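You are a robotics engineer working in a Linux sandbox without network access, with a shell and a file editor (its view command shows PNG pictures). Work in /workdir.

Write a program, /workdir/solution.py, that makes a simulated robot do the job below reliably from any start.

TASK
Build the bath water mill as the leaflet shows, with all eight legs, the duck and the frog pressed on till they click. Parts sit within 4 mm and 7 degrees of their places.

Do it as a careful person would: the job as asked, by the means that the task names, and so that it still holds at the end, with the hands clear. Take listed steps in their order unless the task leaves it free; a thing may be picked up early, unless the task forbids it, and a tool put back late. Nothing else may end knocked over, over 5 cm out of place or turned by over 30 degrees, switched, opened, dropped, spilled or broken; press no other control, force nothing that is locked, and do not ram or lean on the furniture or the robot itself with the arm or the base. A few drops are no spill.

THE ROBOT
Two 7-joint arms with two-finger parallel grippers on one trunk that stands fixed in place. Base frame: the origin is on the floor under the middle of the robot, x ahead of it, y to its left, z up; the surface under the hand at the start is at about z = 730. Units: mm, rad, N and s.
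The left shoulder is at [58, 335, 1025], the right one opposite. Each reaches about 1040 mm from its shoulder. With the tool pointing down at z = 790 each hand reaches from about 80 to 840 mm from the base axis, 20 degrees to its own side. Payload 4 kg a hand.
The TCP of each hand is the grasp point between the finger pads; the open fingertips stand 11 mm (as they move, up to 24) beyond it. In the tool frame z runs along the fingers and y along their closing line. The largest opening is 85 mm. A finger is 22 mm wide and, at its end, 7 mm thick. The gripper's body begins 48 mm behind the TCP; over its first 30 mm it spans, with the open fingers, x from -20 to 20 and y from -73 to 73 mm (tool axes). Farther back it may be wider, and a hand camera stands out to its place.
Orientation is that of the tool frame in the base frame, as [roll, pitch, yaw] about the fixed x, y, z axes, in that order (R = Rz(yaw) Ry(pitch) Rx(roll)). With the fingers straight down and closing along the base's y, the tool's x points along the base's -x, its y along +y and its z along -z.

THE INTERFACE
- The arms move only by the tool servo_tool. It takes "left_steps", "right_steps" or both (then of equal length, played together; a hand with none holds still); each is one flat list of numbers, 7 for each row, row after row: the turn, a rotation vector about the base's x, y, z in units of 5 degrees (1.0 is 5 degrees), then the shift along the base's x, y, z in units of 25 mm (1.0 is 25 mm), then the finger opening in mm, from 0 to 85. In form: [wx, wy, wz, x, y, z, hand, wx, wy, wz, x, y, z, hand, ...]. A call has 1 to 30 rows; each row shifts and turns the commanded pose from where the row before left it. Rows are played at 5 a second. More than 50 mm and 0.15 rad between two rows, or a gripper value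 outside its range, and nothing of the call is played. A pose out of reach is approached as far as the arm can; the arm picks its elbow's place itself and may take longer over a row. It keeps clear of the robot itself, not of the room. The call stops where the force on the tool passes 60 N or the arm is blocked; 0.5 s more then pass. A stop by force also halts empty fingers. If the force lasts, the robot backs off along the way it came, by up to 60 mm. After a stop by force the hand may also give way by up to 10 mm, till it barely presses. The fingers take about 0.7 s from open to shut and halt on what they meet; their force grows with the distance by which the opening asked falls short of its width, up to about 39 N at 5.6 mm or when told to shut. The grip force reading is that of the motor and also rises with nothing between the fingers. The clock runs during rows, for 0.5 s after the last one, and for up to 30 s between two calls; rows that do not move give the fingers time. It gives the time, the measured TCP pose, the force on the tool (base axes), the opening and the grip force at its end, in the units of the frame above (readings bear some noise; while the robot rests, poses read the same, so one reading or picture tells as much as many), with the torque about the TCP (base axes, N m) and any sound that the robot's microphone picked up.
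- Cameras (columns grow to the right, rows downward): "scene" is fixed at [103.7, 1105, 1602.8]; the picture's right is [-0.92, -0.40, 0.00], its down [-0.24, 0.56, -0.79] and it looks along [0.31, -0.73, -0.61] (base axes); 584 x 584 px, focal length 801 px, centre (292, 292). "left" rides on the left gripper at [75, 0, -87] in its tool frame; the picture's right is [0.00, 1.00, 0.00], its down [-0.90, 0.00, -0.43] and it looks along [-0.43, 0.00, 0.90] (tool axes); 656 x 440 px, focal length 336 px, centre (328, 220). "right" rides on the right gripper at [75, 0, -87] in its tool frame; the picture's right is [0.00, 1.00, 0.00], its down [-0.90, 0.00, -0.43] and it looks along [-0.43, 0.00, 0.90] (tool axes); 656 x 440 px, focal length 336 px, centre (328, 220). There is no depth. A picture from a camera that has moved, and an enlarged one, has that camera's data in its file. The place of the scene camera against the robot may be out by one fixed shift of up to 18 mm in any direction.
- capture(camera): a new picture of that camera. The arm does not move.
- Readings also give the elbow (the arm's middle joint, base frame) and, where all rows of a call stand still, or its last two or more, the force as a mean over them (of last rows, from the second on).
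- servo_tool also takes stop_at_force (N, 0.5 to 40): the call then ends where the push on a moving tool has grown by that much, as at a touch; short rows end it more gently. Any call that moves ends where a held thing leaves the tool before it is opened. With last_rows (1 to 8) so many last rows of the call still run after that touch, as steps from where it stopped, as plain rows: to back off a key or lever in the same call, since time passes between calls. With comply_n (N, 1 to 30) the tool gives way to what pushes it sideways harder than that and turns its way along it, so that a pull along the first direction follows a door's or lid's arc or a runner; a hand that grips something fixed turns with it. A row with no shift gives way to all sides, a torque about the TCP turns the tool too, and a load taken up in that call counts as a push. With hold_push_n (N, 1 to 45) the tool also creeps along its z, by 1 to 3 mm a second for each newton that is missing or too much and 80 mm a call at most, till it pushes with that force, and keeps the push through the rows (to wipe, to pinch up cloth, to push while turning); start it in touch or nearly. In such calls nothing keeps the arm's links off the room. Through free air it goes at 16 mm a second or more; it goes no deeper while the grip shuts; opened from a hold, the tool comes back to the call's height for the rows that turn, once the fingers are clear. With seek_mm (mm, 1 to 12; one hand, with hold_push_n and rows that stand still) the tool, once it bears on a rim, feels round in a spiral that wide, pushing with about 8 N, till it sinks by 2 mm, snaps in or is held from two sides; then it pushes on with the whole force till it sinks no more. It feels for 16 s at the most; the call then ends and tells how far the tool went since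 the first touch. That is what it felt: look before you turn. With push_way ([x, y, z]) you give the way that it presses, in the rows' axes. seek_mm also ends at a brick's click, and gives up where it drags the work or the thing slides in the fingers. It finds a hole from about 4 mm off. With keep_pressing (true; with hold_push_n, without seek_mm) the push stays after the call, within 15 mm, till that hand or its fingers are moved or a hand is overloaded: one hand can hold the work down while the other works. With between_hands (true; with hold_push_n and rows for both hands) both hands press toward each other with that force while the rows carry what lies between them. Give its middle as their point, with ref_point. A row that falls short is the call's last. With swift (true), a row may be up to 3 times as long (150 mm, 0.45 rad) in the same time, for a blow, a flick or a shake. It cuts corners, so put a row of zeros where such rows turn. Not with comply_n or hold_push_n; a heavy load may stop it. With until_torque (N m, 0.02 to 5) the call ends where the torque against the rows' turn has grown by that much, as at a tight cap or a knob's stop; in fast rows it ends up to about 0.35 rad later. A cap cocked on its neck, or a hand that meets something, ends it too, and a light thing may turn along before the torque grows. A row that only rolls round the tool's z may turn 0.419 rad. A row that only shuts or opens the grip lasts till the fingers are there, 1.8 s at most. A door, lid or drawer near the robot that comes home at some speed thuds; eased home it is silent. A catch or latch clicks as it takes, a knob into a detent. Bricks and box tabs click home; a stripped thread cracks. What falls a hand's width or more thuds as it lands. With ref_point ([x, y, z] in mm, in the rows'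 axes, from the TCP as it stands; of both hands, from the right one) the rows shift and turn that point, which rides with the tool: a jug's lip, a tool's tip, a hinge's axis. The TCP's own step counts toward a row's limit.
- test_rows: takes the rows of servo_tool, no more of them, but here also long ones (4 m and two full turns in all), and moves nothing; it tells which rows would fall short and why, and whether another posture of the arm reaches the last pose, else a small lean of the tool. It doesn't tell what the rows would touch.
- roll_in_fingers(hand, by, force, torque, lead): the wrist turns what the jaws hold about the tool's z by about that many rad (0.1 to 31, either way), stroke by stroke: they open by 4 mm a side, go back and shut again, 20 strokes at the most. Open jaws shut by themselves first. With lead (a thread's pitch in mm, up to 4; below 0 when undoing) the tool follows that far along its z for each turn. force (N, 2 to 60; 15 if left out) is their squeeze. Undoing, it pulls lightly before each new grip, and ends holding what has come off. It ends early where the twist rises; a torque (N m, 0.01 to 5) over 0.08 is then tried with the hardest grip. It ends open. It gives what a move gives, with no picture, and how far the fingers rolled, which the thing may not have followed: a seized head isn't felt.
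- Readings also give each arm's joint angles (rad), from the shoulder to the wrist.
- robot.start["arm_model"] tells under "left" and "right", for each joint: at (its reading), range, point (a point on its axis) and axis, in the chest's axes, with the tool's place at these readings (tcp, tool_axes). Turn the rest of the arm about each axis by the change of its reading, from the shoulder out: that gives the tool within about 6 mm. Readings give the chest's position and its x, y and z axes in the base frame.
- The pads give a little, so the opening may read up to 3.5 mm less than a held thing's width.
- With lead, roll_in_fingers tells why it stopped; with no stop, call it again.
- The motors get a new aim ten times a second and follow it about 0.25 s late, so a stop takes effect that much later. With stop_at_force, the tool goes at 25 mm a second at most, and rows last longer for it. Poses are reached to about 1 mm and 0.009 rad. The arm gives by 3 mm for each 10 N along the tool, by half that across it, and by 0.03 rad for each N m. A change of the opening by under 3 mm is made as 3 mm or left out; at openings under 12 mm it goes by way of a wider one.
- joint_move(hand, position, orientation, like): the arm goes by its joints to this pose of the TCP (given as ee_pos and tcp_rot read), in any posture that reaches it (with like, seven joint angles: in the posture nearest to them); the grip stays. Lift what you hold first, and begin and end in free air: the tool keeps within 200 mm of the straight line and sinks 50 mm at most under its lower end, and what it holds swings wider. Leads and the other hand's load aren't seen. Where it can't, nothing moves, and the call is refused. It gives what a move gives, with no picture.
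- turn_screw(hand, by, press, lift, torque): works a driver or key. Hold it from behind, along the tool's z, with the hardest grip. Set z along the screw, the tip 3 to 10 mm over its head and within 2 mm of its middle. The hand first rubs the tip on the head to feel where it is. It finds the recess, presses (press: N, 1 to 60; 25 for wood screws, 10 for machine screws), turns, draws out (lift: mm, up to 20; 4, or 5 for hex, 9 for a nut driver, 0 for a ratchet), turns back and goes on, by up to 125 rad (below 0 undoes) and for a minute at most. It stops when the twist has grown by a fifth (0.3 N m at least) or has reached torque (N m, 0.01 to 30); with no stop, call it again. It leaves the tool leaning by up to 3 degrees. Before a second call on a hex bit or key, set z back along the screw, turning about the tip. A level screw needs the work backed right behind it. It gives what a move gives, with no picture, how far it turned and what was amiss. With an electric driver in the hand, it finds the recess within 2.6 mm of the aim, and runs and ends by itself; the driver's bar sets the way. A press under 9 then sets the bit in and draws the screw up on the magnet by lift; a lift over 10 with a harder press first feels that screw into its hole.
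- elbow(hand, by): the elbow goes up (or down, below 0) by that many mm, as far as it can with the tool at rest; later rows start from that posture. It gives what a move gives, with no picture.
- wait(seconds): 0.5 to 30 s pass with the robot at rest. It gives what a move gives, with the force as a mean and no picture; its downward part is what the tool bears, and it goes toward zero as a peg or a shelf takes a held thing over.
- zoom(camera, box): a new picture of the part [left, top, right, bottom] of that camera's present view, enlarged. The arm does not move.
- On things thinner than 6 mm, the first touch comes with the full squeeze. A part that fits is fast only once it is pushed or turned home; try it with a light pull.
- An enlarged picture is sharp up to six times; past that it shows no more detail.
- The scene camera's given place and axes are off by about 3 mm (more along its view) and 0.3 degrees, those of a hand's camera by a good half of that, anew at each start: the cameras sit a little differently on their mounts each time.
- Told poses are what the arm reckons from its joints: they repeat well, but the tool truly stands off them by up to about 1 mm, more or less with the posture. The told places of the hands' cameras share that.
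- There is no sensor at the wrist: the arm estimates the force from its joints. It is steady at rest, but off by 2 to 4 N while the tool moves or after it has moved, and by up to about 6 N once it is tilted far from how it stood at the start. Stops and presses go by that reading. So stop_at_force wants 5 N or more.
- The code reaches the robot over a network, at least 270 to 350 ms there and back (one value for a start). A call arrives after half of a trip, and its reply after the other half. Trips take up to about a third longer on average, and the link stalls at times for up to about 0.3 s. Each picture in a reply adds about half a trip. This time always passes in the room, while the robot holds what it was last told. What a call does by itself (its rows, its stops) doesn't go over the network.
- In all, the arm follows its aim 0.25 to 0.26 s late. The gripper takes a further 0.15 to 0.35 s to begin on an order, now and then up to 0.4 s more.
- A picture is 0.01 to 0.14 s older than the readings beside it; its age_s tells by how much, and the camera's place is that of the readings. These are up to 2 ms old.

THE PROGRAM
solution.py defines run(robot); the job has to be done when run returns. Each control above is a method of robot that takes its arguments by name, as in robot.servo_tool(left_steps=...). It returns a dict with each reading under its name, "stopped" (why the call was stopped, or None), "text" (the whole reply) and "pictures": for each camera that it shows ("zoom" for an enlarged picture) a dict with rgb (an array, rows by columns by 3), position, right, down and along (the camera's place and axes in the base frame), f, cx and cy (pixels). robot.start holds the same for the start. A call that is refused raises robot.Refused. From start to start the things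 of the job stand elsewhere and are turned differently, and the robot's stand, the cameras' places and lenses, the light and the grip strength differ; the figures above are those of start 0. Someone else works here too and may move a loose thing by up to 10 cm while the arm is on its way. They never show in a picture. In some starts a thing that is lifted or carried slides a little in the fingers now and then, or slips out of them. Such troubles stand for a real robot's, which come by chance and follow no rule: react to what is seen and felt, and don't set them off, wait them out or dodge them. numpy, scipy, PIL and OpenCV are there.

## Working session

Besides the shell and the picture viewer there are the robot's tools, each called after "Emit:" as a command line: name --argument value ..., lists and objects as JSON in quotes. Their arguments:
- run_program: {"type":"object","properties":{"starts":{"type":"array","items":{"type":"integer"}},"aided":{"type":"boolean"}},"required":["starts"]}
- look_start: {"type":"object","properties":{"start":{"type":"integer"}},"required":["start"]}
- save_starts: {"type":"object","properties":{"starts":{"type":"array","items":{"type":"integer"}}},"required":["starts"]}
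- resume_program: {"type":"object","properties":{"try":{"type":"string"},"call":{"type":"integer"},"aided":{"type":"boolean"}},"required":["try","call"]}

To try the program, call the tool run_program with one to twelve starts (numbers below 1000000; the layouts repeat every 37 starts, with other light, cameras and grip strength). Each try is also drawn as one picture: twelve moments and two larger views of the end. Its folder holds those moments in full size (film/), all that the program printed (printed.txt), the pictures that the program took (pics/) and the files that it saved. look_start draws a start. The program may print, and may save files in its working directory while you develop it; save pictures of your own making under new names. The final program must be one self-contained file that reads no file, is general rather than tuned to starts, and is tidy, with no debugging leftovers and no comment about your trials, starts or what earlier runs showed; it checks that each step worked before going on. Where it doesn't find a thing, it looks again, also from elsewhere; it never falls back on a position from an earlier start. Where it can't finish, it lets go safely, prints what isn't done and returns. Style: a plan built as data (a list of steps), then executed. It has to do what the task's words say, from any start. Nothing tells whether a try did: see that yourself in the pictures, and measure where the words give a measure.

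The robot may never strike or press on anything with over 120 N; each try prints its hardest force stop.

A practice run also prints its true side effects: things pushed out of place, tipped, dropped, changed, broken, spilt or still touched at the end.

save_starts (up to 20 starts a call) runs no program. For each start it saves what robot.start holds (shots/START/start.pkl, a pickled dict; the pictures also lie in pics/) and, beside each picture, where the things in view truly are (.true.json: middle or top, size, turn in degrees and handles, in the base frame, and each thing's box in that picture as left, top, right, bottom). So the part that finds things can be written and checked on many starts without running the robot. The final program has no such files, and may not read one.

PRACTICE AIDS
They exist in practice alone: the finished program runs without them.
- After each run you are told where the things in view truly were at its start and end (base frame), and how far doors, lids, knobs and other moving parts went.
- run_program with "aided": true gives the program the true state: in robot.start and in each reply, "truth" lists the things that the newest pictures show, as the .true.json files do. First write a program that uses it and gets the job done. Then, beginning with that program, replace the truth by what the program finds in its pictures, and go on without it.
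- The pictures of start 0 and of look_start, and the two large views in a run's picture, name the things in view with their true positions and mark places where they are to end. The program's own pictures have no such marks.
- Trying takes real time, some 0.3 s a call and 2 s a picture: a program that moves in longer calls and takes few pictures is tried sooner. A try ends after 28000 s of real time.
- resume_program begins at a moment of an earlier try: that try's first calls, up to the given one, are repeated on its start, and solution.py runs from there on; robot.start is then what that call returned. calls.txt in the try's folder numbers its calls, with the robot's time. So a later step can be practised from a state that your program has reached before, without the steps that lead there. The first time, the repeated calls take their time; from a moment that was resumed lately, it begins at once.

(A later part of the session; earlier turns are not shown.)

```bash
cd /workdir; cat src/70_job*
```

```text
# ---------------------------------------------------------------- the job

Step = namedtuple('Step', 'number kind seat clicks')


def steps(number, kind, places, height, clicks=False, facing=0):
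    return [Step(number, kind, pose((x, y, height), turn(EZ, facing)), clicks) for x, y in places]


POSTS = [(x, y + CENTRE_LINE) for x, y in CORNERS]
BEAM_LEVEL = BASE_TOP + LEG_LENGTH
DECK_LEVEL = BEAM_LEVEL + BEAM_HEIGHT + LEG_LENGTH
PLAN = [  # the leaflet's steps, with each part's seat in the frame of the base
    *steps(2, RED_LEG, POSTS, BASE_TOP, clicks=True),
    *steps(3, BEAM, [(0, CENTRE_LINE + y) for y in (-BEAM_GAP, BEAM_GAP)], BEAM_LEVEL),
    *steps(4, ORANGE_WHEEL, [(-NOTCH, CENTRE_LINE)], BEAM_LEVEL + AXLE_SEAT),
    *steps(4, PINK_WHEEL, [(NOTCH, CENTRE_LINE)], BEAM_LEVEL + AXLE_SEAT),
    *steps(5, GREEN_LEG, POSTS, BEAM_LEVEL + BEAM_HEIGHT, clicks=True),
    *steps(6, DECK, [(0, CENTRE_LINE)], DECK_LEVEL),
    *steps(7, HOPPER, [(x, CENTRE_LINE) for x in (-HOPPER_HOLE, HOPPER_HOLE)], DECK_LEVEL + DECK_THICKNESS - HOPPER_STEM),
    *steps(8, FROG, [FROG_STUD], BASE_TOP, clicks=True, facing=-90),
    *steps(8, DUCK, [(0, CENTRE_LINE)], DECK_LEVEL + PEDESTAL, clicks=True, facing=-90),
]


TRIES, PLACE_MM, PLACE_DEGREES = 14, 2.8, 5
HELD = (3, 3, 3, 2, 2, 2)


class Stuck(Exception):
    """The job cannot go on."""


class Job(Bench):
    """Carries out the plan."""

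    def seat(self, step):
        return self.base.pose @ step.seat

    def error(self, thing, step):
        """How far a part is off its seat, in mm and degrees."""
        return apart(nearest_twin(thing.kind, self.seat(step), thing.pose), thing.pose)

    # -- choosing

    def choose(self, step, among=None):
        """The best next move towards a step, clearing other parts out of the way if need be."""
        relief, seat = self.relief(), self.seat(step)
        parts = among or [t for t in self.loose() if t.kind is step.kind]
        options = [Options(self.hands, relief, t) for t in parts]
        moves = [o.direct(self.relief(o.thing) if self.on_mill(o.thing) else relief, seat) for o in options]
        if min((m.cost for m in moves if m), default=np.inf) > 2 * REGRASP:
            options.sort(key=lambda o: o.picks.min())
            moves += [o.by_rest(self.relief(o.thing), self.table, seat) for o in options[:2]]
        return min(filter(None, moves), key=lambda m: m.cost, default=None)

    def on_mill(self, thing):
        return np.all(np.abs(point(inverse(self.base.pose), thing.middle)[:2]) < (135, 90))

    def clear_away(self, step):
        """A move that takes away the loose part nearest to the step's seat or to one of its parts."""
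        wanted = [t for t in self.loose() if t.kind is step.kind]
        spots = np.concatenate([apply(t.pose, t.shape.corners) for t in wanted] + [self.seat(step)[None, :3, 3]])
        gaps = {t: t.shape.beyond(spots, t.pose).min() for t in self.loose() if t not in wanted}
        for thing in sorted((t for t in gaps if gaps[t] < 70), key=gaps.get):
            move = Options(self.hands, self.relief(), thing).by_rest(self.relief(thing), self.table)
            if move:
                return move
        return None

    def next_move(self, step):
        """A move planned on a close look at the part that it takes."""
        if not any(t.kind is step.kind for t in self.loose()):
            raise Lost(f'no loose {step.kind.name} is known')
        seen = []
        while True:
            move = (seen and self.choose(step, [t for t in seen[-1:] if t.kind is step.kind])) or self.choose(step) or self.clear_away(step)
            if move and move.thing in seen:
                return move
            unseen = [t for t in self.loose() if t.kind is step.kind and t not in seen]
            if not move and not unseen:
                raise Lost(f'no way to take a {step.kind.name}')
            seen.append(move.thing if move else unseen[0])
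            self.inspect(move.hand if move else self.hands[int(seen[-1].middle[1] < 0)], seen[-1])

    # -- handling

    def pick_up(self, move):
        hand, thing = move.hand, move.thing
        self.park(hand.other)
        if move.rest is None and hand.other.bias is None:
            self.look_at_mill(hand)
        goal = thing.pose @ move.grasp
        self.travel(hand, shifted(goal, self.headway(goal, WIDE) * EZ))
        found = fit(thing.shape, thing.pose, [hand.view(thing.middle, thing.shape.reach + 15)], self.known(thing),
                    (1.5, 1.5, 1.5, 1.5, 1.5, 0.5), COARSE[1:], slack=0.2)
        if found.count > 40 and found.share < 0.35:
            raise Mishap(f'the {thing.kind.name} has moved')
        thing.pose, goal = found.pose, found.pose @ move.grasp
        hand.fingers(move.width + 2 * move.gap)
        hand.go(shifted(goal, 30 * EZ), guard=10)
        if not hand.glide(goal, 3, guard=7) and apart(hand.tool, goal)[0] > 2.5:
            hand.shunned.append(goal)
            raise Mishap(f'the fingers met something by the {thing.kind.name}')
        hand.fingers(0)
        if not -8 < hand.width - move.width < 6:
            hand.shunned.append(goal)
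            hand.fingers(move.width + 2 * move.gap)
            raise Mishap(f'the fingers missed the {thing.kind.name}')
        hand.held, hand.grip = thing, pinched(thing.kind, inverse(hand.tool) @ thing.pose, inverse(move.grasp))
        hand.first_grip = hand.grip
        hand.rise(12, 4)
        hand.rise(40)
        self.measure(hand, [hand.view()])

    def headway(self, tool, opening):
        """How far above a pose the hand, opened that wide, is clear of everything."""
        heights = np.arange(40, 200, 10)
        return heights[np.argmax(self.relief().clearance(shifted(tool, np.outer(heights - 8, EZ)), hand_skin(opening)) > 4)]

    def measure(self, hand, views):
        """Finds how the held part sits in the fingers."""
        thing = hand.held
        others, prior, axes = self.known(thing), hand.tool @ hand.first_grip, hand.tool[:3, :3]
        spread = (0.7, 1.5, 0.7, 1.5, 0.6, 1.5) if HANDLING[thing.kind].flat else (3, 3, 3, 1.5, 1, 1.5)
        found = fit(thing.shape, thing.pose, views, others, spread, COARSE, prior, axes, 0.2, 0.005)
        slid = fit(thing.shape, thing.pose, views, others, np.multiply(spread, (1, 12, 1, 8, 1, 8)), (14, *COARSE), prior, axes, 0.2, 0.005)
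        if slid.share > found.share + 0.12:
            found, hand.first_grip = slid, inverse(hand.tool) @ slid.pose
        if found.share > 0.35:
            thing.pose, hand.grip = found.pose, inverse(hand.tool) @ found.pose
        return found.share > 0.35

    def holding_pose(self, hand, relief, targets):
        """The best tool pose that has the held part at one of the targets: its index and the pose, or None."""
        grasp = Grasps(inverse(hand.grip)[None], np.array([hand.width + 1]), np.zeros(1), None)
        cost, twin, _ = grasp_costs([hand], relief, targets, hand.held.kind.twins, grasp, (RELEASE_GAP - 1,), 35)
        k = cost.argmin()
        return targets[k] @ hand.held.kind.twins[twin.flat[k]] @ grasp.pose[0] if np.isfinite(cost.flat[k]) else None

    def let_go(self, hand):
        hand.held, width = None, hand.width
        hand.fingers(width + 2 + 2 * RELEASE_GAP)
        hand.rise(15, 4)
        hand.rise(self.headway(hand.tool, WIDE))
        hand.fingers(WIDE)

    def set_down(self, hand, rest=None):
        """Leaves the held part at a rest; without one, or if that can't be, at any."""
        thing, relief = hand.held, self.relief()
        goal = None if rest is None else self.holding_pose(hand, relief, rest[None])
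        if goal is None:
            goal = self.holding_pose(hand, relief, rest_poses(thing.kind, relief, self.table))
        if goal is None:
            raise Stuck(f'no room to put the {thing.kind.name} down')
        rest = goal @ hand.grip
        self.travel(hand, shifted(goal, 30 * EZ), guard=10)
        self.measure(hand, [hand.view()])
        goal = nearest_twin(thing.kind, rest, thing.pose) @ inverse(hand.grip)
        hand.go(shifted(goal, 6 * EZ), guard=8)
        hand.glide(shifted(goal, -2.5 * EZ), 0.8, guard=5)
        hand.rise(0.1 + 0.2 * np.clip(hand.read('ft_force')[2], 0, 10))
        self.let_go(hand)

    def line_up(self, hand, step, height):
        """Brings the held part to that height straight over its seat, by sight; gives the tool pose that seats it."""
        thing = hand.held
        for _ in range(6):
            if not self.measure(hand, self.watch(hand)):
                raise Mishap(f'the {thing.kind.name} is not to be seen in the fingers')
            target = nearest_twin(thing.kind, self.seat(step), thing.pose)
            miss = apply(shifted(target, height * EZ), thing.shape.corners) - apply(thing.pose, thing.shape.corners)
            goal = target @ inverse(hand.grip)
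            if np.abs(miss).max((0,))[:2].max() < 0.6 and np.abs(miss[:, 2]).max() < 1.5:
                break
            hand.go(shifted(goal, height * EZ), 4, guard=8)
        return goal

    def slide_on(self, hand, goal):
        """Lowers the held part till it is seated, feeling for the way in if it catches; tells whether it is."""
        hand.glide(goal, 1.2, guard=6)
        for options in ({}, {'seek_mm': 2.5}):
            if hand.tool[2, 3] - goal[2, 3] > 2.5 and not hand.clicked:
                hand.press(10, **options)
        return hand.tool[2, 3] - goal[2, 3] <= 2.5 or hand.clicked

    def fit_part(self, hand, step):
        """Puts the held part on its seat, and presses it home if it is one that clicks."""
        thing, rise = hand.held, HANDLING[step.kind].rise
        goal = self.holding_pose(hand, self.relief(), self.seat(step)[None])
        if goal is None:
            raise Mishap(f'the {thing.kind.name} is not held fit for its seat')
        self.travel(hand, shifted(goal, (rise + 14) * EZ), guard=10)
        hand.clicked = False
        for _ in range(3):
            goal = self.line_up(hand, step, rise)
            if self.slide_on(hand, goal):
                break
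            hand.go(shifted(goal, (rise + 2) * EZ), 4)
        else:
            raise Mishap(f'the {thing.kind.name} does not go onto its seat')
        for newtons in (22, 28, 34) if step.clicks else ():
            if not hand.clicked:
                hand.press(newtons)
        self.let_go(hand)
        self.check(hand, thing, step)

    def check(self, hand, thing, step):
        """Books the part as built if it is seen on its seat."""
        views = self.watch(hand)
        found = fit(thing.shape, thing.pose, views, self.known(thing), HELD, depth=0.005)
        thing.pose = found.pose
        mm, degrees = self.error(thing, step)
        if found.share < 0.35 or mm > PLACE_MM or degrees > PLACE_DEGREES or (step.clicks and not hand.clicked):
            raise Mishap(f'the {thing.kind.name} is not home')
        thing.step = step
        if step.clicks:
            thing.pose = self.seat(step)

    def recover(self, lost):
        """Gets the hands free and empty after a mishap."""
        for hand in self.hands:
            if hand.tool[2, 3] < SURVEY_HEIGHT:
                hand.rise(40)
        if lost:
            self.survey()
        for hand in self.hands:
            if hand.held is not None:
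                self.park(hand.other)
                self.set_down(hand)

    def carry_out(self, step):
        trouble = None
        for _ in range(TRIES):
            try:
                if trouble:
                    self.recover(isinstance(trouble, Lost) or len(self.known()) < self.count)
                trouble, self.count = None, len(self.known())
                move = self.next_move(step)
                self.pick_up(move)
                if move.rest is None:
                    return self.fit_part(move.hand, step)
                self.set_down(move.hand, move.rest)
            except Mishap as mishap:
                trouble = mishap
                print(f'Step {step.number}: {mishap}.')
        raise Stuck(f'the {step.kind.name} would not go on')

    def ordered(self, plan):
        """The plan in the leaflet's order; within a step, like parts go to their farthest seats first."""
        groups = itertools.groupby(plan, lambda step: step.kind)
        return [step for _, group in groups for step in sorted(group, key=lambda s: -self.seat(s)[0, 3])]


def run(robot):
    job = Job(robot)
    try:
        job.survey()
        for step in job.ordered(PLAN):
            job.carry_out(step)
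    except (Stuck, Mishap) as trouble:
        print(f'Stopped: {trouble}.')
    for hand in job.hands:
        job.park(hand)
```

```bash
cd /workdir; cat src/60_bench* src/46_hand*
```

```text
# ---------------------------------------------------------------- the table as the robot knows it

CONTENTS = [LEAFLET, BASE, LEG_BOARD, WHEEL_BOARD, DECK, ORANGE_WHEEL, PINK_WHEEL, BEAM, BEAM, HOPPER, HOPPER, DUCK,
            *[RED_LEG] * 4, *[GREEN_LEG] * 4, FROG]
SURVEY_HEIGHT, HOVERS = 995, np.array([0, 25, 50, 80, 120, 170, 230])


class Bench:
    """Keeps track of all things, looks at them, and moves the hands through free air."""

    def __init__(self, robot):
        readings = dict(robot.start)
        self.hands = [Hand(robot, side, readings) for side in ('left', 'right')]
        self.hands[0].other, self.hands[1].other = self.hands[1], self.hands[0]
        self.things = [Thing(kind) for kind in CONTENTS]
        self.base, self.table, self.surveys = self.things[CONTENTS.index(BASE)], None, 0

    def known(self, *without):
        return [t for t in self.things if t.pose is not None and t not in without]

    def loose(self):
        return [t for t in self.known() if t.kind in HANDLING and t.step is None]

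    def built(self):
        return [self.base] + [t for t in self.things if t.step is not None]

    def relief(self, *without):
        return Relief(self.known(*without, *(hand.held for hand in self.hands)))

    def put_mill(self, where):
        change = where @ inverse(self.base.pose)
        for thing in self.built():
            thing.pose = change @ thing.pose
        self.base.pose = where

    # -- moving

    def route(self, hand, goal):
        """The lowest way up, across by the joints and down to a pose: (mm up, postures across), or None."""
        cost, swivel = hand.ease(goal[None], 0)
        relief, body, q = self.relief(), hand.body, hand.read('joint angles')
        starts, room, _ = hand.chain.postures(shifted(hand.tool, np.outer(HOVERS, EZ)))
        nearest = np.abs(starts - q).sum(-1).argmin(1)
        starts = [(HOVERS[i], starts[i, k] if i else q) for i, k in enumerate(nearest) if room[i, k] > 0.03 or not i]
        ends, room, _ = hand.chain.postures(shifted(goal, np.outer(HOVERS, EZ)))
        ends = [(h, end) for h, end, r in zip(HOVERS, ends[:, swivel[0]], room[:, swivel[0]]) if r > 0.05]
        for (up, start), (_, end) in sorted(itertools.product(starts, ends), key=lambda p: p[0][0] + p[1][0]):
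            path = np.linspace(start, end, int(np.abs(end - start).max() / 0.05) + 2)
            tools, elbows, _ = hand.chain.forward(path)
            bones = hand.chain.bones(tools, elbows)
            if (separation(bones, hand.other.bones).min() > ARMS_APART - 20 and bones[:, 6:, 0].min() > 130
                    and relief.clearance(shifted(tools, -15 * EZ), body).min() > 4):
                return up, path
        return None

    def travel(self, hand, goal, guard=None):
        """Takes a hand to a pose, from above."""
        found = self.route(hand, goal)
        if found is None:
            self.follow(hand, self.route(hand, pose((430, 280 * hand.sign, 1080), DOWN)), goal)
            found = self.route(hand, goal)
        self.follow(hand, found, goal)
        hand.go(goal, guard=guard)

    def follow(self, hand, found, goal):
        try:
            if found is None:
                raise Mishap(f'no free way for the {hand.side} hand')
            if found[0]:
                hand.rise(found[0], 25)
            path = found[1]
            for q in np.linspace(path[0], path[-1], int(np.abs(path[-1] - path[0])[:6].max() / 0.9) + 2)[1:]:
                hand.swing(q)
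        except Mishap:
            hand.shunned.append(goal)
            raise

    def choose_posts(self):
        """Each hand's post is off to its side, from where its camera sees the mill."""
        for hand in self.hands:
            tools = viewpoints(self.base.middle + 70 * EZ, (480, 560, 640), (52, 60), hand.sign * np.arange(85, 126, 10), (0,))
            outward = hand.sign * tools[:, 1, 3]
            hand.other.post, kept = None, hand.other.post
            cost, swivel = hand.ease(tools, 0)
            hand.other.post = kept
            cost += np.abs(outward - 430) / 60 + 9 * (self.relief().clearance(shifted(tools, -60 * EZ), hand_skin(WIDE)) < 4)
            k = cost.argmin()
            hand.post, hand.bias = tools[k], None
            hand.post_bones = hand.chain.bones(tools[k], hand.chain.postures(tools[k:k + 1])[2][0, swivel[k]])

    def park(self, hand):
        if max(apart(hand.tool, hand.post)) > 8:
            self.travel(hand, hand.post)
        if hand.held is None and hand.opening < WIDE:
            hand.fingers(WIDE)

    # -- looking

    def overview(self):
        """Pictures from a lattice of places high over the table, a little elsewhere each time."""
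        free = [hand for hand in self.hands if hand.held is None]
        dx, dy = [(0, 0), (-50, 70), (40, -60)][self.surveys % 3]
        columns = (450, 150) if len(free) == 2 else (400, 140, -80)
        places = [(x, y) for k, x in enumerate((310, 460, 610)) for y in (columns if k % 2 == 0 else columns[::-1])]
        views = []
        for hand in self.hands:
            if self.surveys:
                self.park(hand)
            else:
                hand.go(pose((450, 450 * hand.sign, SURVEY_HEIGHT + 20), DOWN), 45)
        for hand in free:
            pictures = []
            for x, y in places:
                goal = pose((x + dx, (y + dy) * hand.sign, SURVEY_HEIGHT), DOWN)
                if self.surveys and not pictures:
                    self.travel(hand, goal)
                hand.glide(goal, 45)
                pictures.append(hand.picture())
            if self.surveys:
                self.park(hand)
            else:
                hand.gain = wood_gain(pictures)
                hand.glide(pose((450, 450 * hand.sign, SURVEY_HEIGHT + 20), DOWN), 45)
            views += map(hand.view_of, pictures)
        self.surveys += 1
        return views

    def take_stock(self, views):
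        """Finds again what was known, and searches for the rest."""
        votes = Votes(views, 92 + max([t.middle[2] - TABLE for t in self.built()[1:]], default=0))
        self.table = self.table or votes.table()
        votes.keep_over(self.table)
        held = [hand.held for hand in self.hands]
        for thing in self.things:
            if thing.step is None and thing not in held:
                self.locate(thing, views, votes)
            if thing.pose is not None:
                votes.strike_out(thing)
        for thing in self.loose():
            if thing not in held:
                thing.pose = refine(thing.kind, thing.pose, views, self.known(thing), COARSE[2:]).pose

    def locate(self, thing, views, votes):
        kind, found = thing.kind, None
        others = self.known(thing) if thing is not self.base else self.known(*self.built())
        if thing.pose is not None:
            found = refine(kind, thing.pose, views, self.known(thing))
            if found.count < 30 or (kind not in HANDLING and thing is not self.base):
                return
        if found is None or found.share < 0.7 * kind.sure:
            again = search(kind, votes, views, others)
            found = again if found is None or found.share < kind.sure / 2 or (again and again.share > found.share) else found
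        if thing is self.base and thing.pose is not None:
            if found:
                self.put_mill(front_forward(found.pose, views))
        else:
            thing.pose = found and (front_forward(found.pose, views) if thing is self.base else found.pose)

    def survey(self):
        """Looks over the whole table, again from elsewhere while something is missing."""
        for _ in range(3):
            self.take_stock(self.overview())
            if self.base.pose is None:
                self.surveys = 0
                continue
            self.choose_posts()
            if all(t.pose is not None for t in self.things if t.kind in HANDLING):
                return

    def inspect(self, hand, thing):
        """Looks closely at a loose thing and its neighbours from two sides."""
        middle, views = thing.middle, []
        tools = viewpoints(middle, [190 + thing.shape.reach], (26, 38))
        sights = unit((tools @ MOUNT)[:, :3, 3] - middle)
        rays = middle + sights[:, None] * np.arange(20, 200, 6)[:, None]
        cost = 4.0 * (self.relief(thing).height(rays) > rays[..., 2]).any(1)
        for _ in range(2):
            k = self.face(hand, tools, cost)
            views.append(hand.view(middle, thing.shape.reach + 35))
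            cost += 9 * (angle(sights, sights[k]) < 45)
        near = sorted((t for t in self.loose() if np.linalg.norm(t.middle - middle) < thing.shape.reach + 35),
                      key=lambda t: t is thing)
        for each in near:
            found = refine(each.kind, each.pose, views, self.known(each))
            if found.share > 0.6 * each.kind.sure and found.count > 40:
                each.pose = found.pose
            elif each is thing:
                thing.pose = None
                raise Mishap(f'the {thing.kind.name} is not where it was')

    def watch(self, hand):
        """The mill as this hand's camera and that of the other, at its post, see it; both views are brought into
        line. While the hand is empty it has the better view, and sets the other camera's bias."""
        mill, observer = self.built(), hand.other
        middle = self.base.middle + (max(t.middle[2] for t in mill) - TABLE + 25) / 2 * EZ
        views = [hand.view(), observer.view(middle, 145)]
        views[1].shift(0 if observer.bias is None else observer.bias)
        rigid = [t for t in mill if t.step is None or t.step.clicks]
        shape, others = joined([(t.shape, inverse(self.base.pose) @ t.pose) for t in rigid]), self.known(*rigid)
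        start = shifted(self.base.pose, (TABLE - self.base.pose[2, 3]) * EZ)
        found = fit(shape, start, views[1:], others, FLAT)
        if hand.held is None:
            found = fit(shape, found.pose, views, others, FLAT, COARSE[1:], slack=(0.5, 3 if observer.bias is None else 1))
        else:
            found = fit(shape, found.pose, views, others, FLAT, FINE, slack=(0.7, 0.4), depth=0.004)
        if found.share < 0.45:
            raise Lost('the mill is not where it was')
        views[1].shift(found.drifts[0] - found.drifts[1])
        for view, doubt in zip(views, found.doubts):
            view.doubt = doubt + 0.15 ** 2 * np.eye(3)
        if hand.held is None:
            observer.bias = (0 if observer.bias is None else observer.bias) + found.drifts[0] - found.drifts[1]
        self.put_mill(shifted(found.pose, found.drifts[0]))
        return views

    def face(self, hand, tools, extra=0):
        """Goes to the handiest of some viewpoints; tells which."""
        cost, swivel = hand.ease(tools, 0)
        cost += np.where(self.relief().clearance(shifted(tools, -25 * EZ), hand_skin(WIDE)) > 4, extra, np.inf)
        postures = hand.chain.postures(tools)[0][np.arange(len(tools)), swivel]
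        k = np.argmin(cost + 0.6 * np.abs(postures - hand.read('joint angles')).max(1))
        self.park(hand.other)
        self.travel(hand, tools[k])
        return k

    def look_at_mill(self, hand):
        self.face(hand, viewpoints(self.base.middle + 30 * EZ, (290, 350), (15, 30)))
        return self.watch(hand)


# ---------------------------------------------------------------- one hand

DOWN = np.diag([-1.0, 1, -1])
ARMS_APART, HEADROOM, WIDE = 170, 80, 85


class Mishap(Exception):
    """Something went otherwise than planned."""


class Lost(Mishap):
    """Things are not where they were."""


class Hand:
    def __init__(self, robot, side, readings):
        self.robot, self.side, self.readings = robot, side, readings
        self.sign = 1 if side == 'left' else -1
        self.chain = Chain(readings['arm_model'][side], pose(readings['chest position'], np.array(readings['chest axes']).T))
        first = readings['pictures'][side]
        self.mount, self.gain, self.lens = camera_mount(first), wood_gain([first]), first
        self.opening, self.held, self.grip, self.first_grip, self.clicked = WIDE, None, None, None, False
        self.other, self.post, self.post_bones, self.bias, self.shunned = None, None, None, None, []

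    def read(self, name):
        return np.array(self.readings[f'{self.side}_{name}'])

    @property
    def tool(self):
        return pose(self.read('ee_pos'), Rotation.from_euler('xyz', self.read('tcp_rot')).as_matrix())

    @property
    def width(self):
        return round(float(self.read('grip_width')))

    @property
    def bones(self):
        return self.chain.bones(self.tool, self.read('elbow'))

    @property
    def body(self):
        """The hand's skin, with what it holds."""
        own = hand_skin(5 * round(self.width / 5))
        if self.held is None:
            return own
        load = apply(self.grip, self.held.shape.skin)
        return Skin(np.r_[own.points, load], np.r_[own.coarseness, np.full(len(load), 3)])

    def ease(self, tools, headroom=HEADROOM):
        """How awkward each tool pose is (inf: out of reach), and the best swivel for it."""
        q, room, elbows = self.chain.postures(tools)
        higher, more_room, _ = self.chain.postures(shifted(tools, headroom * EZ))
        room = np.minimum(room, more_room) * (np.abs(higher - q).max(-1) < 1.2) * (elbows[..., 2] > TABLE + 230)
        cost = np.where(room > 0.08, 0.12 / np.clip(room, 0.08, 0.6) - 0.2, np.inf) + 0.3 * (SWIVELS + 0.6 * self.sign) ** 2
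        rows, swivel = np.arange(len(tools)), cost.argmin(1)
        cost, bones = cost[rows, swivel], self.chain.bones(tools, elbows[rows, swivel])
        cost[bones[:, 6:, 0].min(1) < 160] = np.inf
        if self.other.post is not None:
            cost[separation(bones, self.other.post_bones) < ARMS_APART + 20] = np.inf
        for tool in self.shunned:
            far, askew = apart(tools, tool)
            cost += 3 * ((far < 20) & (askew < 20))
        return cost, swivel

    def call(self, control, **arguments):
        try:
            reply = getattr(self.robot, control)(**arguments)
        except self.robot.Refused as refusal:
            raise Mishap(f'{control} was refused: {refusal}') from None
        self.readings.update(reply)
        self.clicked |= any('heard' in line and 'snap' in line for line in reply['text'].splitlines())
        if self.held is not None:
            self.held.pose = self.tool @ self.grip
            if self.width < 8:
                lost, self.held = self.held, None
                lost.pose = None
                raise Mishap(f'the {lost.kind.name} slipped out')
        return reply

    def play(self, steps, **options):
        """Plays rows of a turn (rad) and a shift (mm); tells whether all of them ran."""
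        rows = np.c_[steps / np.repeat([np.radians(5), 25], 3), np.full(len(steps), self.opening)]
        return not any(self.call('servo_tool', **{f'{self.side}_steps': rows[i:i + 30].ravel().tolist()}, **options)['stopped']
                       for i in range(0, len(rows), 30))

    def glide(self, goal, pace=25, guard=None):
        """Goes straight to a pose, by pace mm a row; tells whether it did so without a touch of guard N."""
        here = self.tool
        step = np.r_[log_rot(goal[:3, :3] @ here[:3, :3].T), goal[:3, 3] - here[:3, 3]]
        count = int(max(np.linalg.norm(step[:3]) / 0.08, np.linalg.norm(step[3:]) / pace)) + 1
        return self.play(np.tile(step / count, (count, 1)), **({'stop_at_force': guard} if guard else {}))

    def go(self, goal, pace=25, guard=None):
        """Glides to a pose that ought to be free."""
        if not self.glide(goal, pace, guard) or max(apart(self.tool, goal)) > 5:
            self.shunned.append(goal)
            raise Mishap(f'the {self.side} hand fell short')

    def rise(self, mm, pace=15):
        self.glide(shifted(self.tool, mm * EZ), pace)

    def swing(self, q):
        """Goes by the joints to a posture."""
        tool = self.chain.forward(q)[0]
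        reply = self.call('joint_move', hand=self.side, position=tool[:3, 3].tolist(), like=q.tolist(),
                          orientation=Rotation.from_matrix(tool[:3, :3]).as_euler('xyz').tolist())
        if reply['stopped']:
            raise Mishap(f'the {self.side} arm was stopped: {reply["stopped"]}')

    def fingers(self, opening):
        self.opening = float(min(opening, WIDE))
        self.play(np.zeros((1, 6)))
        self.play(np.zeros((2, 6)))

    def press(self, newtons, **options):
        self.play(np.zeros((9, 6)), hold_push_n=newtons, push_way=[0, 0, -1], **options)

    def picture(self, at=None, radius=None):
        """A new picture, and where the hands are; with at, it is enlarged to show that radius round this point."""
        control, arguments = 'capture', {}
        if at is not None:
            local, size = point(inverse(self.tool @ self.mount), at), np.array(self.lens['rgb'].shape[1::-1])
            scale = self.lens['f'] / max(local[2], 1)
            half = size * max(radius * scale / size[1], 0.11)
            if half[1] < 0.45 * size[1]:
                middle = np.clip(local[:2] * scale + (self.lens['cx'], self.lens['cy']), half, size - half)
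                control, arguments = 'zoom', {'box': np.r_[middle - half, middle + half].tolist()}
        picture = self.call(control, camera=self.side, **arguments)['pictures']['zoom' if arguments else self.side]
        return dict(picture, hands=[([s for s, _ in gripper(hand.width)], hand.tool) for hand in (self, self.other)])

    def view(self, at=None, radius=None):
        return self.view_of(self.picture(at, radius))

    def view_of(self, picture):
        view = View(picture, camera_of(picture) @ inverse(MOUNT) @ self.mount, self.gain)
        view.hands = [s for solids, tool in picture['hands'] for s in silhouettes(solids, tool, view)]
        return view


def separation(bones, others):
    return np.linalg.norm(bones[..., None, :] - others, axis=-1).min((-1, -2))


def viewpoints(target, distances, slopes, headings=np.arange(0, 360, 30), rolls=np.arange(0, 360, 45)):
    """Tool poses whose camera looks at the target, from these slopes off the vertical; at roll 0 the camera is underneath."""
    distance, slope, azimuth, roll = grid(distances, slopes, headings, rolls).T
    rot = turn(EZ, azimuth) @ turn(EY, slope) @ turn(EZ, roll + 90) @ DOWN
    return pose(target - distance[:, None] * rot[:, :, 2], rot) @ inverse(MOUNT)
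```

```bash
cd /workdir; cat src/44_grasps* src/50_planner* src/42_relief* src/33_kinds*; cat dev/footer.py
```

```text
# ---------------------------------------------------------------- ways to hold the parts

Grasps = namedtuple('Grasps', 'pose width cost firm')
Handling = namedtuple('Handling', 'grasps axis rests rise flat')


def pinches(width, close, spots, leans, depths, toward=-EZ, turns=ONCE, cost=0.0, firm=True):
    """Tool poses in a part's frame. The fingers point along toward, leant about their closing line, and their tips
    pass a spot by some depth. Later spots cost more. Only a firm grasp serves to fit the part."""
    found = []
    for (k, spot), lean, depth, y, t in itertools.product(enumerate(spots), leans, depths, (close, -close), turns):
        z = turn(close, lean) @ toward
        tool = t @ pose(spot + (depth - tip(width)) * z, np.array([np.cross(y, z), y, z]).T)
        found.append((tool, width, cost + 0.15 * k + 0.15 * (max(depths) - depth), firm))
    return found


def handling(found, axis=None, lying=(), rise=15, flat=True):
    """axis: the grasps go all round it. lying: leans about x at which the part rests, besides upright.
    rise: how far above its seat the part is still free of it. flat: the pads square it up."""
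    return Handling(Grasps(*map(np.array, zip(*found))), axis, turn(EX, np.array([0, *lying])), rise, flat)


def on_axis(*heights):
    return np.outer(heights, EZ)


LEG_HANDLING = handling(
    pinches(21, EX, on_axis(34, 41), (0, 15, 30), (8,))
    + pinches(21, EX, on_axis(30, 38, 22, 45, 14), (35, 45, 55, 65), (1.5, 4, 7))
    + pinches(21, EX, on_axis(26, 38, 14, 47, 3), (75, 90, 110, 130, 155), (4, 7.5), firm=False)
    + pinches(61, EZ, on_axis(30.5), (0,), (6, 8.5), EY, cost=1, firm=False), EZ, [90])
WHEEL_HANDLING = handling(
    pinches(36, EY, on_axis(22), (0,), (2, 7))
    + pinches(72, EX, [16.7 * EY], (-30, -45, -60), (8,), cost=1, firm=False), EY, rise=18)
HANDLING = {
    RED_LEG: LEG_HANDLING, GREEN_LEG: LEG_HANDLING, ORANGE_WHEEL: WHEEL_HANDLING, PINK_WHEEL: WHEEL_HANDLING,
    BEAM: handling(pinches(18, EY, grid((0, -18, 18, -66, 66), [0], [12]), (-40, -25, -12, 0, 12, 25, 40), (1, 4, 8))),
    DECK: handling(pinches(24, EX, on_axis(17), (0, 12, 24, 36, 48), (0, 2.5, 5, 7), turns=spins(EZ, 30)[:6]), EZ),
    HOPPER: handling(pinches(54, EX, on_axis(45), (0, 15, 30, 45), (8, 12))
                     + pinches(54, EX, on_axis(45), (60, 75, 95, 115, 135), (2, 6, 10), firm=False), EZ, [67], 19),
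    FROG: handling(pinches(34, EX, on_axis(21), (0, 14, 18, 23, 30), (7,), turns=spins(EZ, 20))
                   + pinches(34, EX, on_axis(21), (42, 58, 90, 125), (8,), turns=spins(EZ, 30), firm=False), EZ, [90], flat=False),
    DUCK: handling(pinches(32, EY, on_axis(22), (-45, -30, -15, 0, 15, 30, 45), (3, 5, 9))
                   + pinches(48, EX, on_axis(20), (-90, -60, -45, 45, 60, 90), (8,), firm=False), None, [90, -90], flat=False),
}


def levelling(kind, where):
    """The turn about a round part's axis that lays its x level."""
    axis = HANDLING[kind].axis
    turns = ONCE if axis is None else spins(axis, 1)
    return turns[np.abs((where @ turns)[:, 2, 0]).argmin()]


def pinched(kind, grip, meant):
    """A part's pose in the tool frame once the fingers have centred it and squared it up as the grasp meant."""
    where = grip
    if HANDLING[kind].flat:
        axis = HANDLING[kind].axis
        side = meant[1, :3]
        if axis is not None and abs(side @ axis) < 0.5:
            along = grip[:3, :3] @ axis
            where = turned(grip, align(along, along * (1, 0, 1)), 20 * EZ)
        else:
            where = turned(grip, align(grip[:3, :3] @ side, EY), 20 * EZ)
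    return shifted(where, (point(meant, kind.shape.middle) - point(where, kind.shape.middle)) * EY)


def nearest_twin(kind, target, where):
    """The pose nearest to where in which the part would be the same as at the target."""
    twins = target @ kind.twins
    twin = twins[apart(twins, where)[1].argmin()]
    if len(twins) <= 2:
        return twin
    axis = HANDLING[kind].axis
    return pose(twin[:3, 3], align(where[:3, :3] @ axis, twin[:3, :3] @ axis) @ where[:3, :3])


# ---------------------------------------------------------------- choosing grasps

Move = namedtuple('Move', 'cost hand thing grasp width gap rest')
STEEPEST, TIGHTEST, REGRASP = 68, 1.4, 3.0
PICK_GAPS, RELEASE_GAP = (7, 4.5, 2.5), 4


def grasp_costs(hands, relief, poses, twins, grasps, gaps=(RELEASE_GAP,), askew=12):
    """What it costs each hand to hold a part at each pose by each grasp; the best twin and finger gap for that."""
    tools = poses[:, None, None] @ (twins[:, None] @ grasps.pose)
    shape, tools = tools.shape[:3], tools.reshape(-1, 4, 4)
    tilt, roll = angle(tools[:, :3, 2], -EZ), np.abs(90 - angle(tools[:, :3, 1], EZ))
    cost, gap = np.full((len(hands), len(tools)), np.inf), np.zeros(len(tools))
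    some = np.flatnonzero((tilt < STEEPEST) & (roll < askew))
    for part in np.array_split(some, len(some) // 3000 + 1):
        cost[:, part] = [hand.ease(tools[part])[0] + 0.7 * (tilt[part] / 45) ** 2 + roll[part] / 20 for hand in hands]
    widths = np.broadcast_to(grasps.width, shape).ravel()
    for width in np.unique(widths):
        some = np.flatnonzero((widths == width) & np.isfinite(cost).any(0))
        fitting = [min(g, (WIDE - width) / 2) for g in gaps]
        room = np.array([relief.clearance(tools[some], hand_skin(width, g)) for g in fitting])
        best = room.max(0)
        cost[:, some] += np.where(best >= TIGHTEST, 1.5 * (ROOMY / np.maximum(best, TIGHTEST) - 1), np.inf)
        gap[some] = np.array(fitting)[room.argmax(0)]
    cost = cost.reshape(-1, *shape) + grasps.cost / 2
    return cost.min(2), cost.argmin(2), gap.reshape(shape)


def free_spots(relief, table, count):
    """Flat places on the table with much room round them, well away from its edge and from each other."""
    points = grid(np.arange(280, 760, 10), np.arange(-560, 561, 10), [TABLE])
    points[:, 2] = relief.height(points)
    points = points[(beyond(table.planes, points) < -55) & (points[:, 2] < TABLE + 10)]
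    room = np.full(len(points), 110.0)
    for radius in range(100, 0, -5):
        step = relief.height(points[:, None] + lathe([(radius, 0)], sides=48)) - points[:, 2:]
        room[(step.max(1) > (1.5 if radius < 35 else 10)) | ((step.min(1) < -1.5) & (radius < 35))] = radius
    worth, chosen = np.where(room >= 35, room - 0.12 * np.linalg.norm(points[:, :2] - (480, 0), axis=1), -np.inf), []
    while len(chosen) < count and np.isfinite(worth).any():
        chosen.append(points[worth.argmax()])
        worth[np.linalg.norm(points - chosen[-1], axis=1) < 110] = -np.inf
    return chosen


def rest_poses(kind, relief, table):
    """Poses in which a part can be left at free spots."""
    poses, axis = [], HANDLING[kind].axis
    for spot, rest in itertools.product(free_spots(relief, table, 6), HANDLING[kind].rests):
        alike = len(kind.twins) > 2 and abs(rest @ axis)[2] > 0.99
        for rot in turn(EZ, np.arange(0, 1 if alike else 360, 30)) @ rest:
            poses.append(pose(spot - np.r_[(rot @ kind.shape.middle)[:2], (kind.shape.corners @ rot[2]).min()], rot))
    poses = np.reshape(poses, (-1, 4, 4))
    body = Skin(kind.shape.skin, np.full(len(kind.shape.skin), 2))
    return poses[relief.clearance(shifted(poses, 5 * EZ), body) > 4]


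class Options:
    """The ways to move one loose part: straight to a seat, or to a rest from which it can get there."""

    def __init__(self, hands, relief, thing):
        self.hands, self.thing, self.kind = hands, thing, thing.kind
        self.grasps, self.level = HANDLING[thing.kind].grasps, levelling(thing.kind, thing.pose)
        self.picks, self.twins, self.gaps = self.costs(relief, (thing.pose @ self.level)[None], PICK_GAPS)

    def costs(self, relief, poses, gaps=(RELEASE_GAP,)):
        askew = 28 if HANDLING[self.kind].axis is None else 12
        return grasp_costs(self.hands, relief, poses, self.kind.twins, self.grasps, gaps, askew)

    def seating(self, relief, seat):
        return np.where(self.grasps.firm, self.costs(relief, (seat @ self.level)[None])[0], np.inf)

    def best(self, onward, rests=(None,)):
        """The cheapest move, given what it costs to go on with each hand, destination and grasp; or None."""
        total = self.picks + onward
        if not np.isfinite(total).any():
            return None
        hand, place, grasp = np.unravel_index(total.argmin(), total.shape)
        twin = self.twins[hand, 0, grasp]
        return Move(total.min(), self.hands[hand], self.thing, self.level @ self.kind.twins[twin] @ self.grasps.pose[grasp],
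                    self.grasps.width[grasp], self.gaps[0, twin, grasp], rests[place])

    def direct(self, relief, seat):
        return self.best(self.seating(relief, seat))

    def by_rest(self, relief, table, seat=None):
        """A move to a rest; with a seat, to one from which at most three more moves lead there."""
        if not np.isfinite(self.picks).any():
            return None
        rests = rest_poses(self.kind, relief, table)
        holding = self.costs(relief, rests)[0]
        togo = np.where(rests[:, 2, 2] > 0.99, 0.0, 1.0)
        if seat is not None:
            togo = (holding + self.seating(relief, seat)).min((0, 2))
            for _ in range(2):
                onward = (holding + togo[:, None]).min(1, keepdims=True, initial=np.inf)
                togo = np.minimum(togo, (holding + onward).min((0, 2)) + 2 * REGRASP)
        return self.best(holding + togo[:, None] + REGRASP, rests @ inverse(self.level))


# ---------------------------------------------------------------- keeping clear

ROOMY = 4.5
Skin = namedtuple('Skin', 'points coarseness')


@functools.lru_cache(None)
def hand_skin(width, gap=0):
    pieces = [(skin(part, 4 * k), k) for part, k in gripper(width, gap)]
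    return Skin(np.concatenate([p for p, _ in pieces]), np.concatenate([np.full(len(p), k) for p, k in pieces]))


class Relief:
    """The height of all that stands on the table, a cell to the mm, grown sideways by each of some margins."""
    LOW, SIZE = np.array([0, -850]), np.array([1300, 1700])
    MARGINS = np.array([0, 1, 2, 3, 4, 6, 9, 13, 19, 27], 'f4')

    def __init__(self, things):
        top = np.full(self.SIZE, TABLE, 'f4')
        for thing in things:
            for box, heights in self.patches(thing.shape, thing.pose.tobytes()):
                np.maximum(top[box], heights, out=top[box])
        self.layers = np.empty((len(self.MARGINS), top.size), 'f4')
        for margin in range(int(self.MARGINS[-1]) + 1):
            self.layers[self.MARGINS == margin] = top.ravel()
            top = cv2.dilate(top, cv2.getStructuringElement((cv2.MORPH_RECT, cv2.MORPH_CROSS)[margin % 2], (3, 3)))

    @classmethod
    @functools.lru_cache(60)
    def patches(cls, shape, where):
        found = []
        for part in shape.solids:
            part = moved(part, np.frombuffer(where).reshape(4, 4))
            cells = part.corners[:, :2] - cls.LOW
            low, high = np.clip([cells.min(0), cells.max(0) + 2], 0, cls.SIZE).astype(int)
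            x, y = np.ogrid[low[0]:high[0], low[1]:high[1]]
            footprint, heights = np.zeros(high - low, 'u1'), np.full(high - low, part.corners[:, 2].max(), 'f4')
            if footprint.size:
                cv2.fillConvexPoly(footprint, cv2.convexHull((16 * (cells - low)[:, ::-1]).astype('i4')), 1, shift=4)
                for a, b, c, d in part.planes[part.planes[:, 2] > 0.15]:
                    np.minimum(heights, -(a * (x + cls.LOW[0]) + d) / c - b * (y + cls.LOW[1]) / c, out=heights)
                found.append((tuple(map(slice, low, high)), heights * footprint))
        return found

    def cells(self, points):
        x, y = (np.clip(points[..., i] + (0.5 - self.LOW[i]), 0, self.SIZE[i] - 1).astype('i4') for i in (0, 1))
        return x * int(self.SIZE[1]) + y

    def height(self, points):
        return self.layers[0][self.cells(points)]

    def clearance(self, poses, body):
        """How far a body keeps off everything at each pose, in mm for each unit of its coarseness, up to ROOMY."""
        out = np.full(len(poses), ROOMY)
        points, wanted = body.points.astype('f4'), (ROOMY * body.coarseness).astype('f4')
        for first in range(0, len(poses), 200):
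            at = apply(poses[first:first + 200].astype('f4'), points)
            cells = self.cells(at)
            i, k = np.nonzero(2 * (at[..., 2] - self.layers[-1][cells]) < wanted)
            room = np.minimum(self.MARGINS[:, None], 2 * (at[i, k, 2] - self.layers[:, cells[i, k]])).max(0)
            np.minimum.at(out, first + i, room / body.coarseness[k])
        return out


# ---------------------------------------------------------------- kinds of things

ONCE, HALF_TURNS, ROUND = pose()[None], spins(EZ, 180), spins(EZ, 15)


class Kind:
    """What is known about a kind of thing."""

    def __init__(self, name, shape, twins=ONCE, lookalikes=(), tumbled=0.0, headings=(0, 360), sure=0.8):
        self.name, self.shape = name, shape
        self.twins = twins  # turns that leave it the same
        self.lookalikes = lookalikes  # turns that leave its outline much the same
        self.tumbled = tumbled  # how likely it is not to stand upright; 0: it lies flat on the table
        self.headings, self.sure = headings, sure

    def alike(self, a, b, mm, degrees):
        far = np.linalg.norm(point(a, self.shape.middle) - point(b, self.shape.middle))
        return far < mm and apart(a @ self.twins, b)[1].min() < degrees


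class Thing:
    def __init__(self, kind, where=None):
        self.kind, self.shape, self.pose = kind, kind.shape, where
        self.step = None  # the step of the plan that has put it on the mill

    @property
    def middle(self):
        return point(self.pose, self.shape.middle)


def leg_kind(name, colour):
    return Kind(name, leg_shape(colour), ROUND, [pose((0, 0, LEG_LENGTH), turn(EX, 180))], 0.9)


def wheel_kind(name, colour):
    return Kind(name, wheel_shape(colour), product(HALF_TURNS, spins(EY, 15)), tumbled=0.3)


LEAFLET = Kind('leaflet', leaflet_shape(), headings=(-30, 30), sure=0.6)
LEG_BOARD = Kind('leg board', leg_board_shape(), headings=(-125, -55), sure=0.5)
WHEEL_BOARD = Kind('wheel board', wheel_board_shape(), headings=(-125, -55), sure=0.5)
BASE = Kind('base', base_shape(), HALF_TURNS)
RED_LEG, GREEN_LEG = leg_kind('red leg', RED), leg_kind('green leg', GREEN)
BEAM = Kind('beam', beam_shape(), HALF_TURNS, tumbled=0.2)
ORANGE_WHEEL, PINK_WHEEL = wheel_kind('orange wheel', ORANGE), wheel_kind('pink wheel', PINK)
DECK = Kind('deck', deck_shape(), HALF_TURNS, tumbled=0.1, sure=0.7)
HOPPER = Kind('hopper', hopper_shape(), ROUND, tumbled=0.7)
FROG = Kind('frog', frog_shape(), lookalikes=spins(EZ, 40)[1:], tumbled=0.7, sure=0.75)
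DUCK = Kind('duck', duck_shape(), tumbled=0.8)



# ================= DEV ONLY
import contextlib,sys,time,pickle,traceback,os
np.set_printoptions(suppress=True,precision=1,linewidth=200)
_S={'n':0,'pic':0,'t':0,'truth':[],'rec':[],'call':0}
def _log(*a): print(f"[{_S['t']:.0f} c{_S['call']}]",*a,flush=True)
_call=Hand.call
def _c(self,control,**k):
    _S['call']+=1
    try: r=getattr(self.robot,control)
    except Exception: raise
    class W:
        Refused=self.robot.Refused
    rob=self.robot; box={}
    def f(**kk):
        box['r']=r(**kk); return box['r']
    w=W(); setattr(w,control,f); self.robot=w
    try: return _call(self,control,**k)
    finally:
        self.robot=rob; r=box.get('r')
        if r:
            _S['t']=r.get('time',_S['t'])
            if r.get('truth'): _S['truth']=r['truth']
            for p in r['pictures'].values(): _S['pic']+=1; p['idx']=_S['call']
            extra=[l for l in r['text'].split('\n') if not l.startswith(('left_','right_','chest','time'))]
            if control not in('capture','zoom') and (r['stopped'] or 'seek_mm' in k or any('heard' in l or 'reach' in l or 'short' in l for l in extra)):
                _log('   !',self.side,control,str(r['stopped'])[:70],' / '.join(l for l in extra if not l.startswith(('stopped','left joints','right joints')))[:120],self.tool[:3,3],self.read('ft_force'))
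Hand.call=_c
_vo=Hand.view_of
def _v(self,p):
    v=_vo(self,p); v.idx=p.get('idx'); v.gain=self.gain; v.hs=[(round(float(2*abs(s[0].corners[:,1]).min())),t) for s,t in p['hands']]; return v
Hand.view_of=_v
_fit=fit
def _true(shape,where):
    c=point(where,shape.middle); T=[t for t in _S['truth'] if np.linalg.norm(t['centre']-c)<25]
    if not T: return ''
    t=min(T,key=lambda t:np.linalg.norm(t['centre']-c)); return f"true[{t['name'][-8:]}] d={c-t['centre']} tilt={t.get('tilt')} yaw={t.get('yaw')}"
def _save(tag,shape,start,f,views,others):
    ims=[]
    for v,d in zip(views,list(f.drifts)+[np.zeros(3)]*3):
        im=np.clip(v.rgb,0,255).astype('u1').copy()
        for u in v.pixels(outline(shape,shifted(f.pose,d),v,v.covers(others))[0]): cv2.circle(im,(int(u[0]*16),int(u[1]*16)),14,(255,0,255),-1,cv2.LINE_AA,4)
        ims.append(im)
    if ims: cv2.imwrite(f"f{_S['call']:04d}_{tag}.jpg",np.hstack(ims)[...,::-1],[1,85])
    _S['rec'].append(dict(call=_S['call'],tag=tag,kind=next((k.name for k in CONTENTS if k.shape is shape),None),start=start,pose=f.pose,views=[(v.idx,v.camera,v.gain,v.hs) for v in views],others=[(t.kind.name,t.pose) for t in others]))
def fit(shape,start,views,others=(),*a,**k):
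    f=_fit(shape,start,views,others,*a,**k); who=sys._getframe(1).f_code.co_name
    if who=='watch' and len(views)==1: return f
    if who=='measure' and a[1][0]==14:
        if f.share<_S['sh']+.12: return f
        who='measureSLID'
    _S['sh']=f.share
    if who in('measure','measureSLID','watch','check','pick_up','audit'):
        _log(f'   {who} {f.share:.2f}/{f.count} mv={point(f.pose,shape.middle)-point(start,shape.middle)} rot={np.degrees(log_rot(f.pose[:3,:3]@start[:3,:3].T))}',np.array(f.drifts).ravel() if who=='watch' else _true(shape,f.pose))
        _save(who,shape,start,f,views,others)
    return f
_refine=refine
def refine(kind,where,views,others,*a,**k):
    f=_refine(kind,where,views,others,*a,**k); who=sys._getframe(1).f_code.co_name
    if who in('inspect','measure'):
        _log(f'   {who}-refine {kind.name} {f.share:.2f}/{f.count} mv={point(f.pose,kind.shape.middle)-point(where,kind.shape.middle)} turn={apart(where@kind.twins,f.pose)[1].min():.0f} z={f.pose[:3,2].round(2).tolist()}',_true(kind.shape,f.pose))
        _save(who+kind.name[:3],kind.shape,where,f._replace(drifts=[]),views,others)
    return f
def _wrap(cls,name,say):
    f=getattr(cls,name)
    def g(self,*a,**k):
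        r=f(self,*a,**k); m=say(self,r,*a,**k)
        if m: _log(m)
        return r
    setattr(cls,name,g)
_wrap(Job,'next_move',lambda s,m,st:f"MOVE {st.kind.name}: {m.hand.side} {m.thing.kind.name} at {m.thing.middle} cost {m.cost:.1f} w{m.width} gap {m.gap} tilt {angle((m.thing.pose@m.grasp)[:3,2],-EZ):.0f} lean {angle(m.grasp[:3,2],-EZ):.0f} tip {point(m.grasp,tip(m.width)*EZ)} rest {None if m.rest is None else (m.rest[:3,3],round(m.rest[2,2],1))}")
_wrap(Hand,'fingers',lambda s,r,o:o==0 and f"   shut {s.read('grip_width')} F {s.read('ft_force')}")
_wrap(Hand,'press',lambda s,r,n,**k:f"   press {n} {k} clicked={s.clicked} at {s.tool[:3,3]} F {s.read('ft_force')}")
_wrap(Job,'check',lambda s,r,h,t,st:f"DONE {t.kind.name} local {(inverse(s.base.pose)@_S['rec'][-1]['pose'])[:3,3]} err {np.array(apart(nearest_twin(t.kind,s.seat(st),_S['rec'][-1]['pose']),_S['rec'][-1]['pose']))} cpu {time.process_time():.0f} real {time.time()-_S['t0']:.0f}")
_wrap(Bench,'take_stock',lambda s,r,v:'STOCK '+' '.join(f"{t.kind.name[:3]}:{'NONE' if t.pose is None else t.middle.round().astype(int).tolist()}" for t in s.things))
_sw=Hand.swing
def _s(self,q):
    try: _sw(self,q)
    except Mishap: _log('   swing',self.side,self.read('joint angles').round(2).tolist(),'->',q.round(2).tolist(),self.tool[:3,3],self.chain.forward(q)[0][:3,3]); raise
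Hand.swing=_s
_lg=Job.let_go
def _l(self,hand):
    _log('   let go at',hand.tool[:3,3],'F',hand.read('ft_force'),'part',(inverse(self.base.pose)@hand.held.pose)[:3,3]); return _lg(self,hand)
Job.let_go=_l
_run=run
def run(robot):
    _S['t0']=time.time()
    with open('log.txt','w') as f, contextlib.redirect_stdout(f):
        try: _run(robot)
        except Exception: traceback.print_exc(file=f)
        _log('END real',round(time.time()-_S['t0']))
    pickle.dump(_S['rec'],open('rec.pkl','wb'))
    L=open('log.txt').read().split('\n')
    print(sum('DONE' in l for l in L),'done;',' '.join(l for l in L if l.startswith(('Step','Stopped','Not','Trace')))[:400],L[-2])
```

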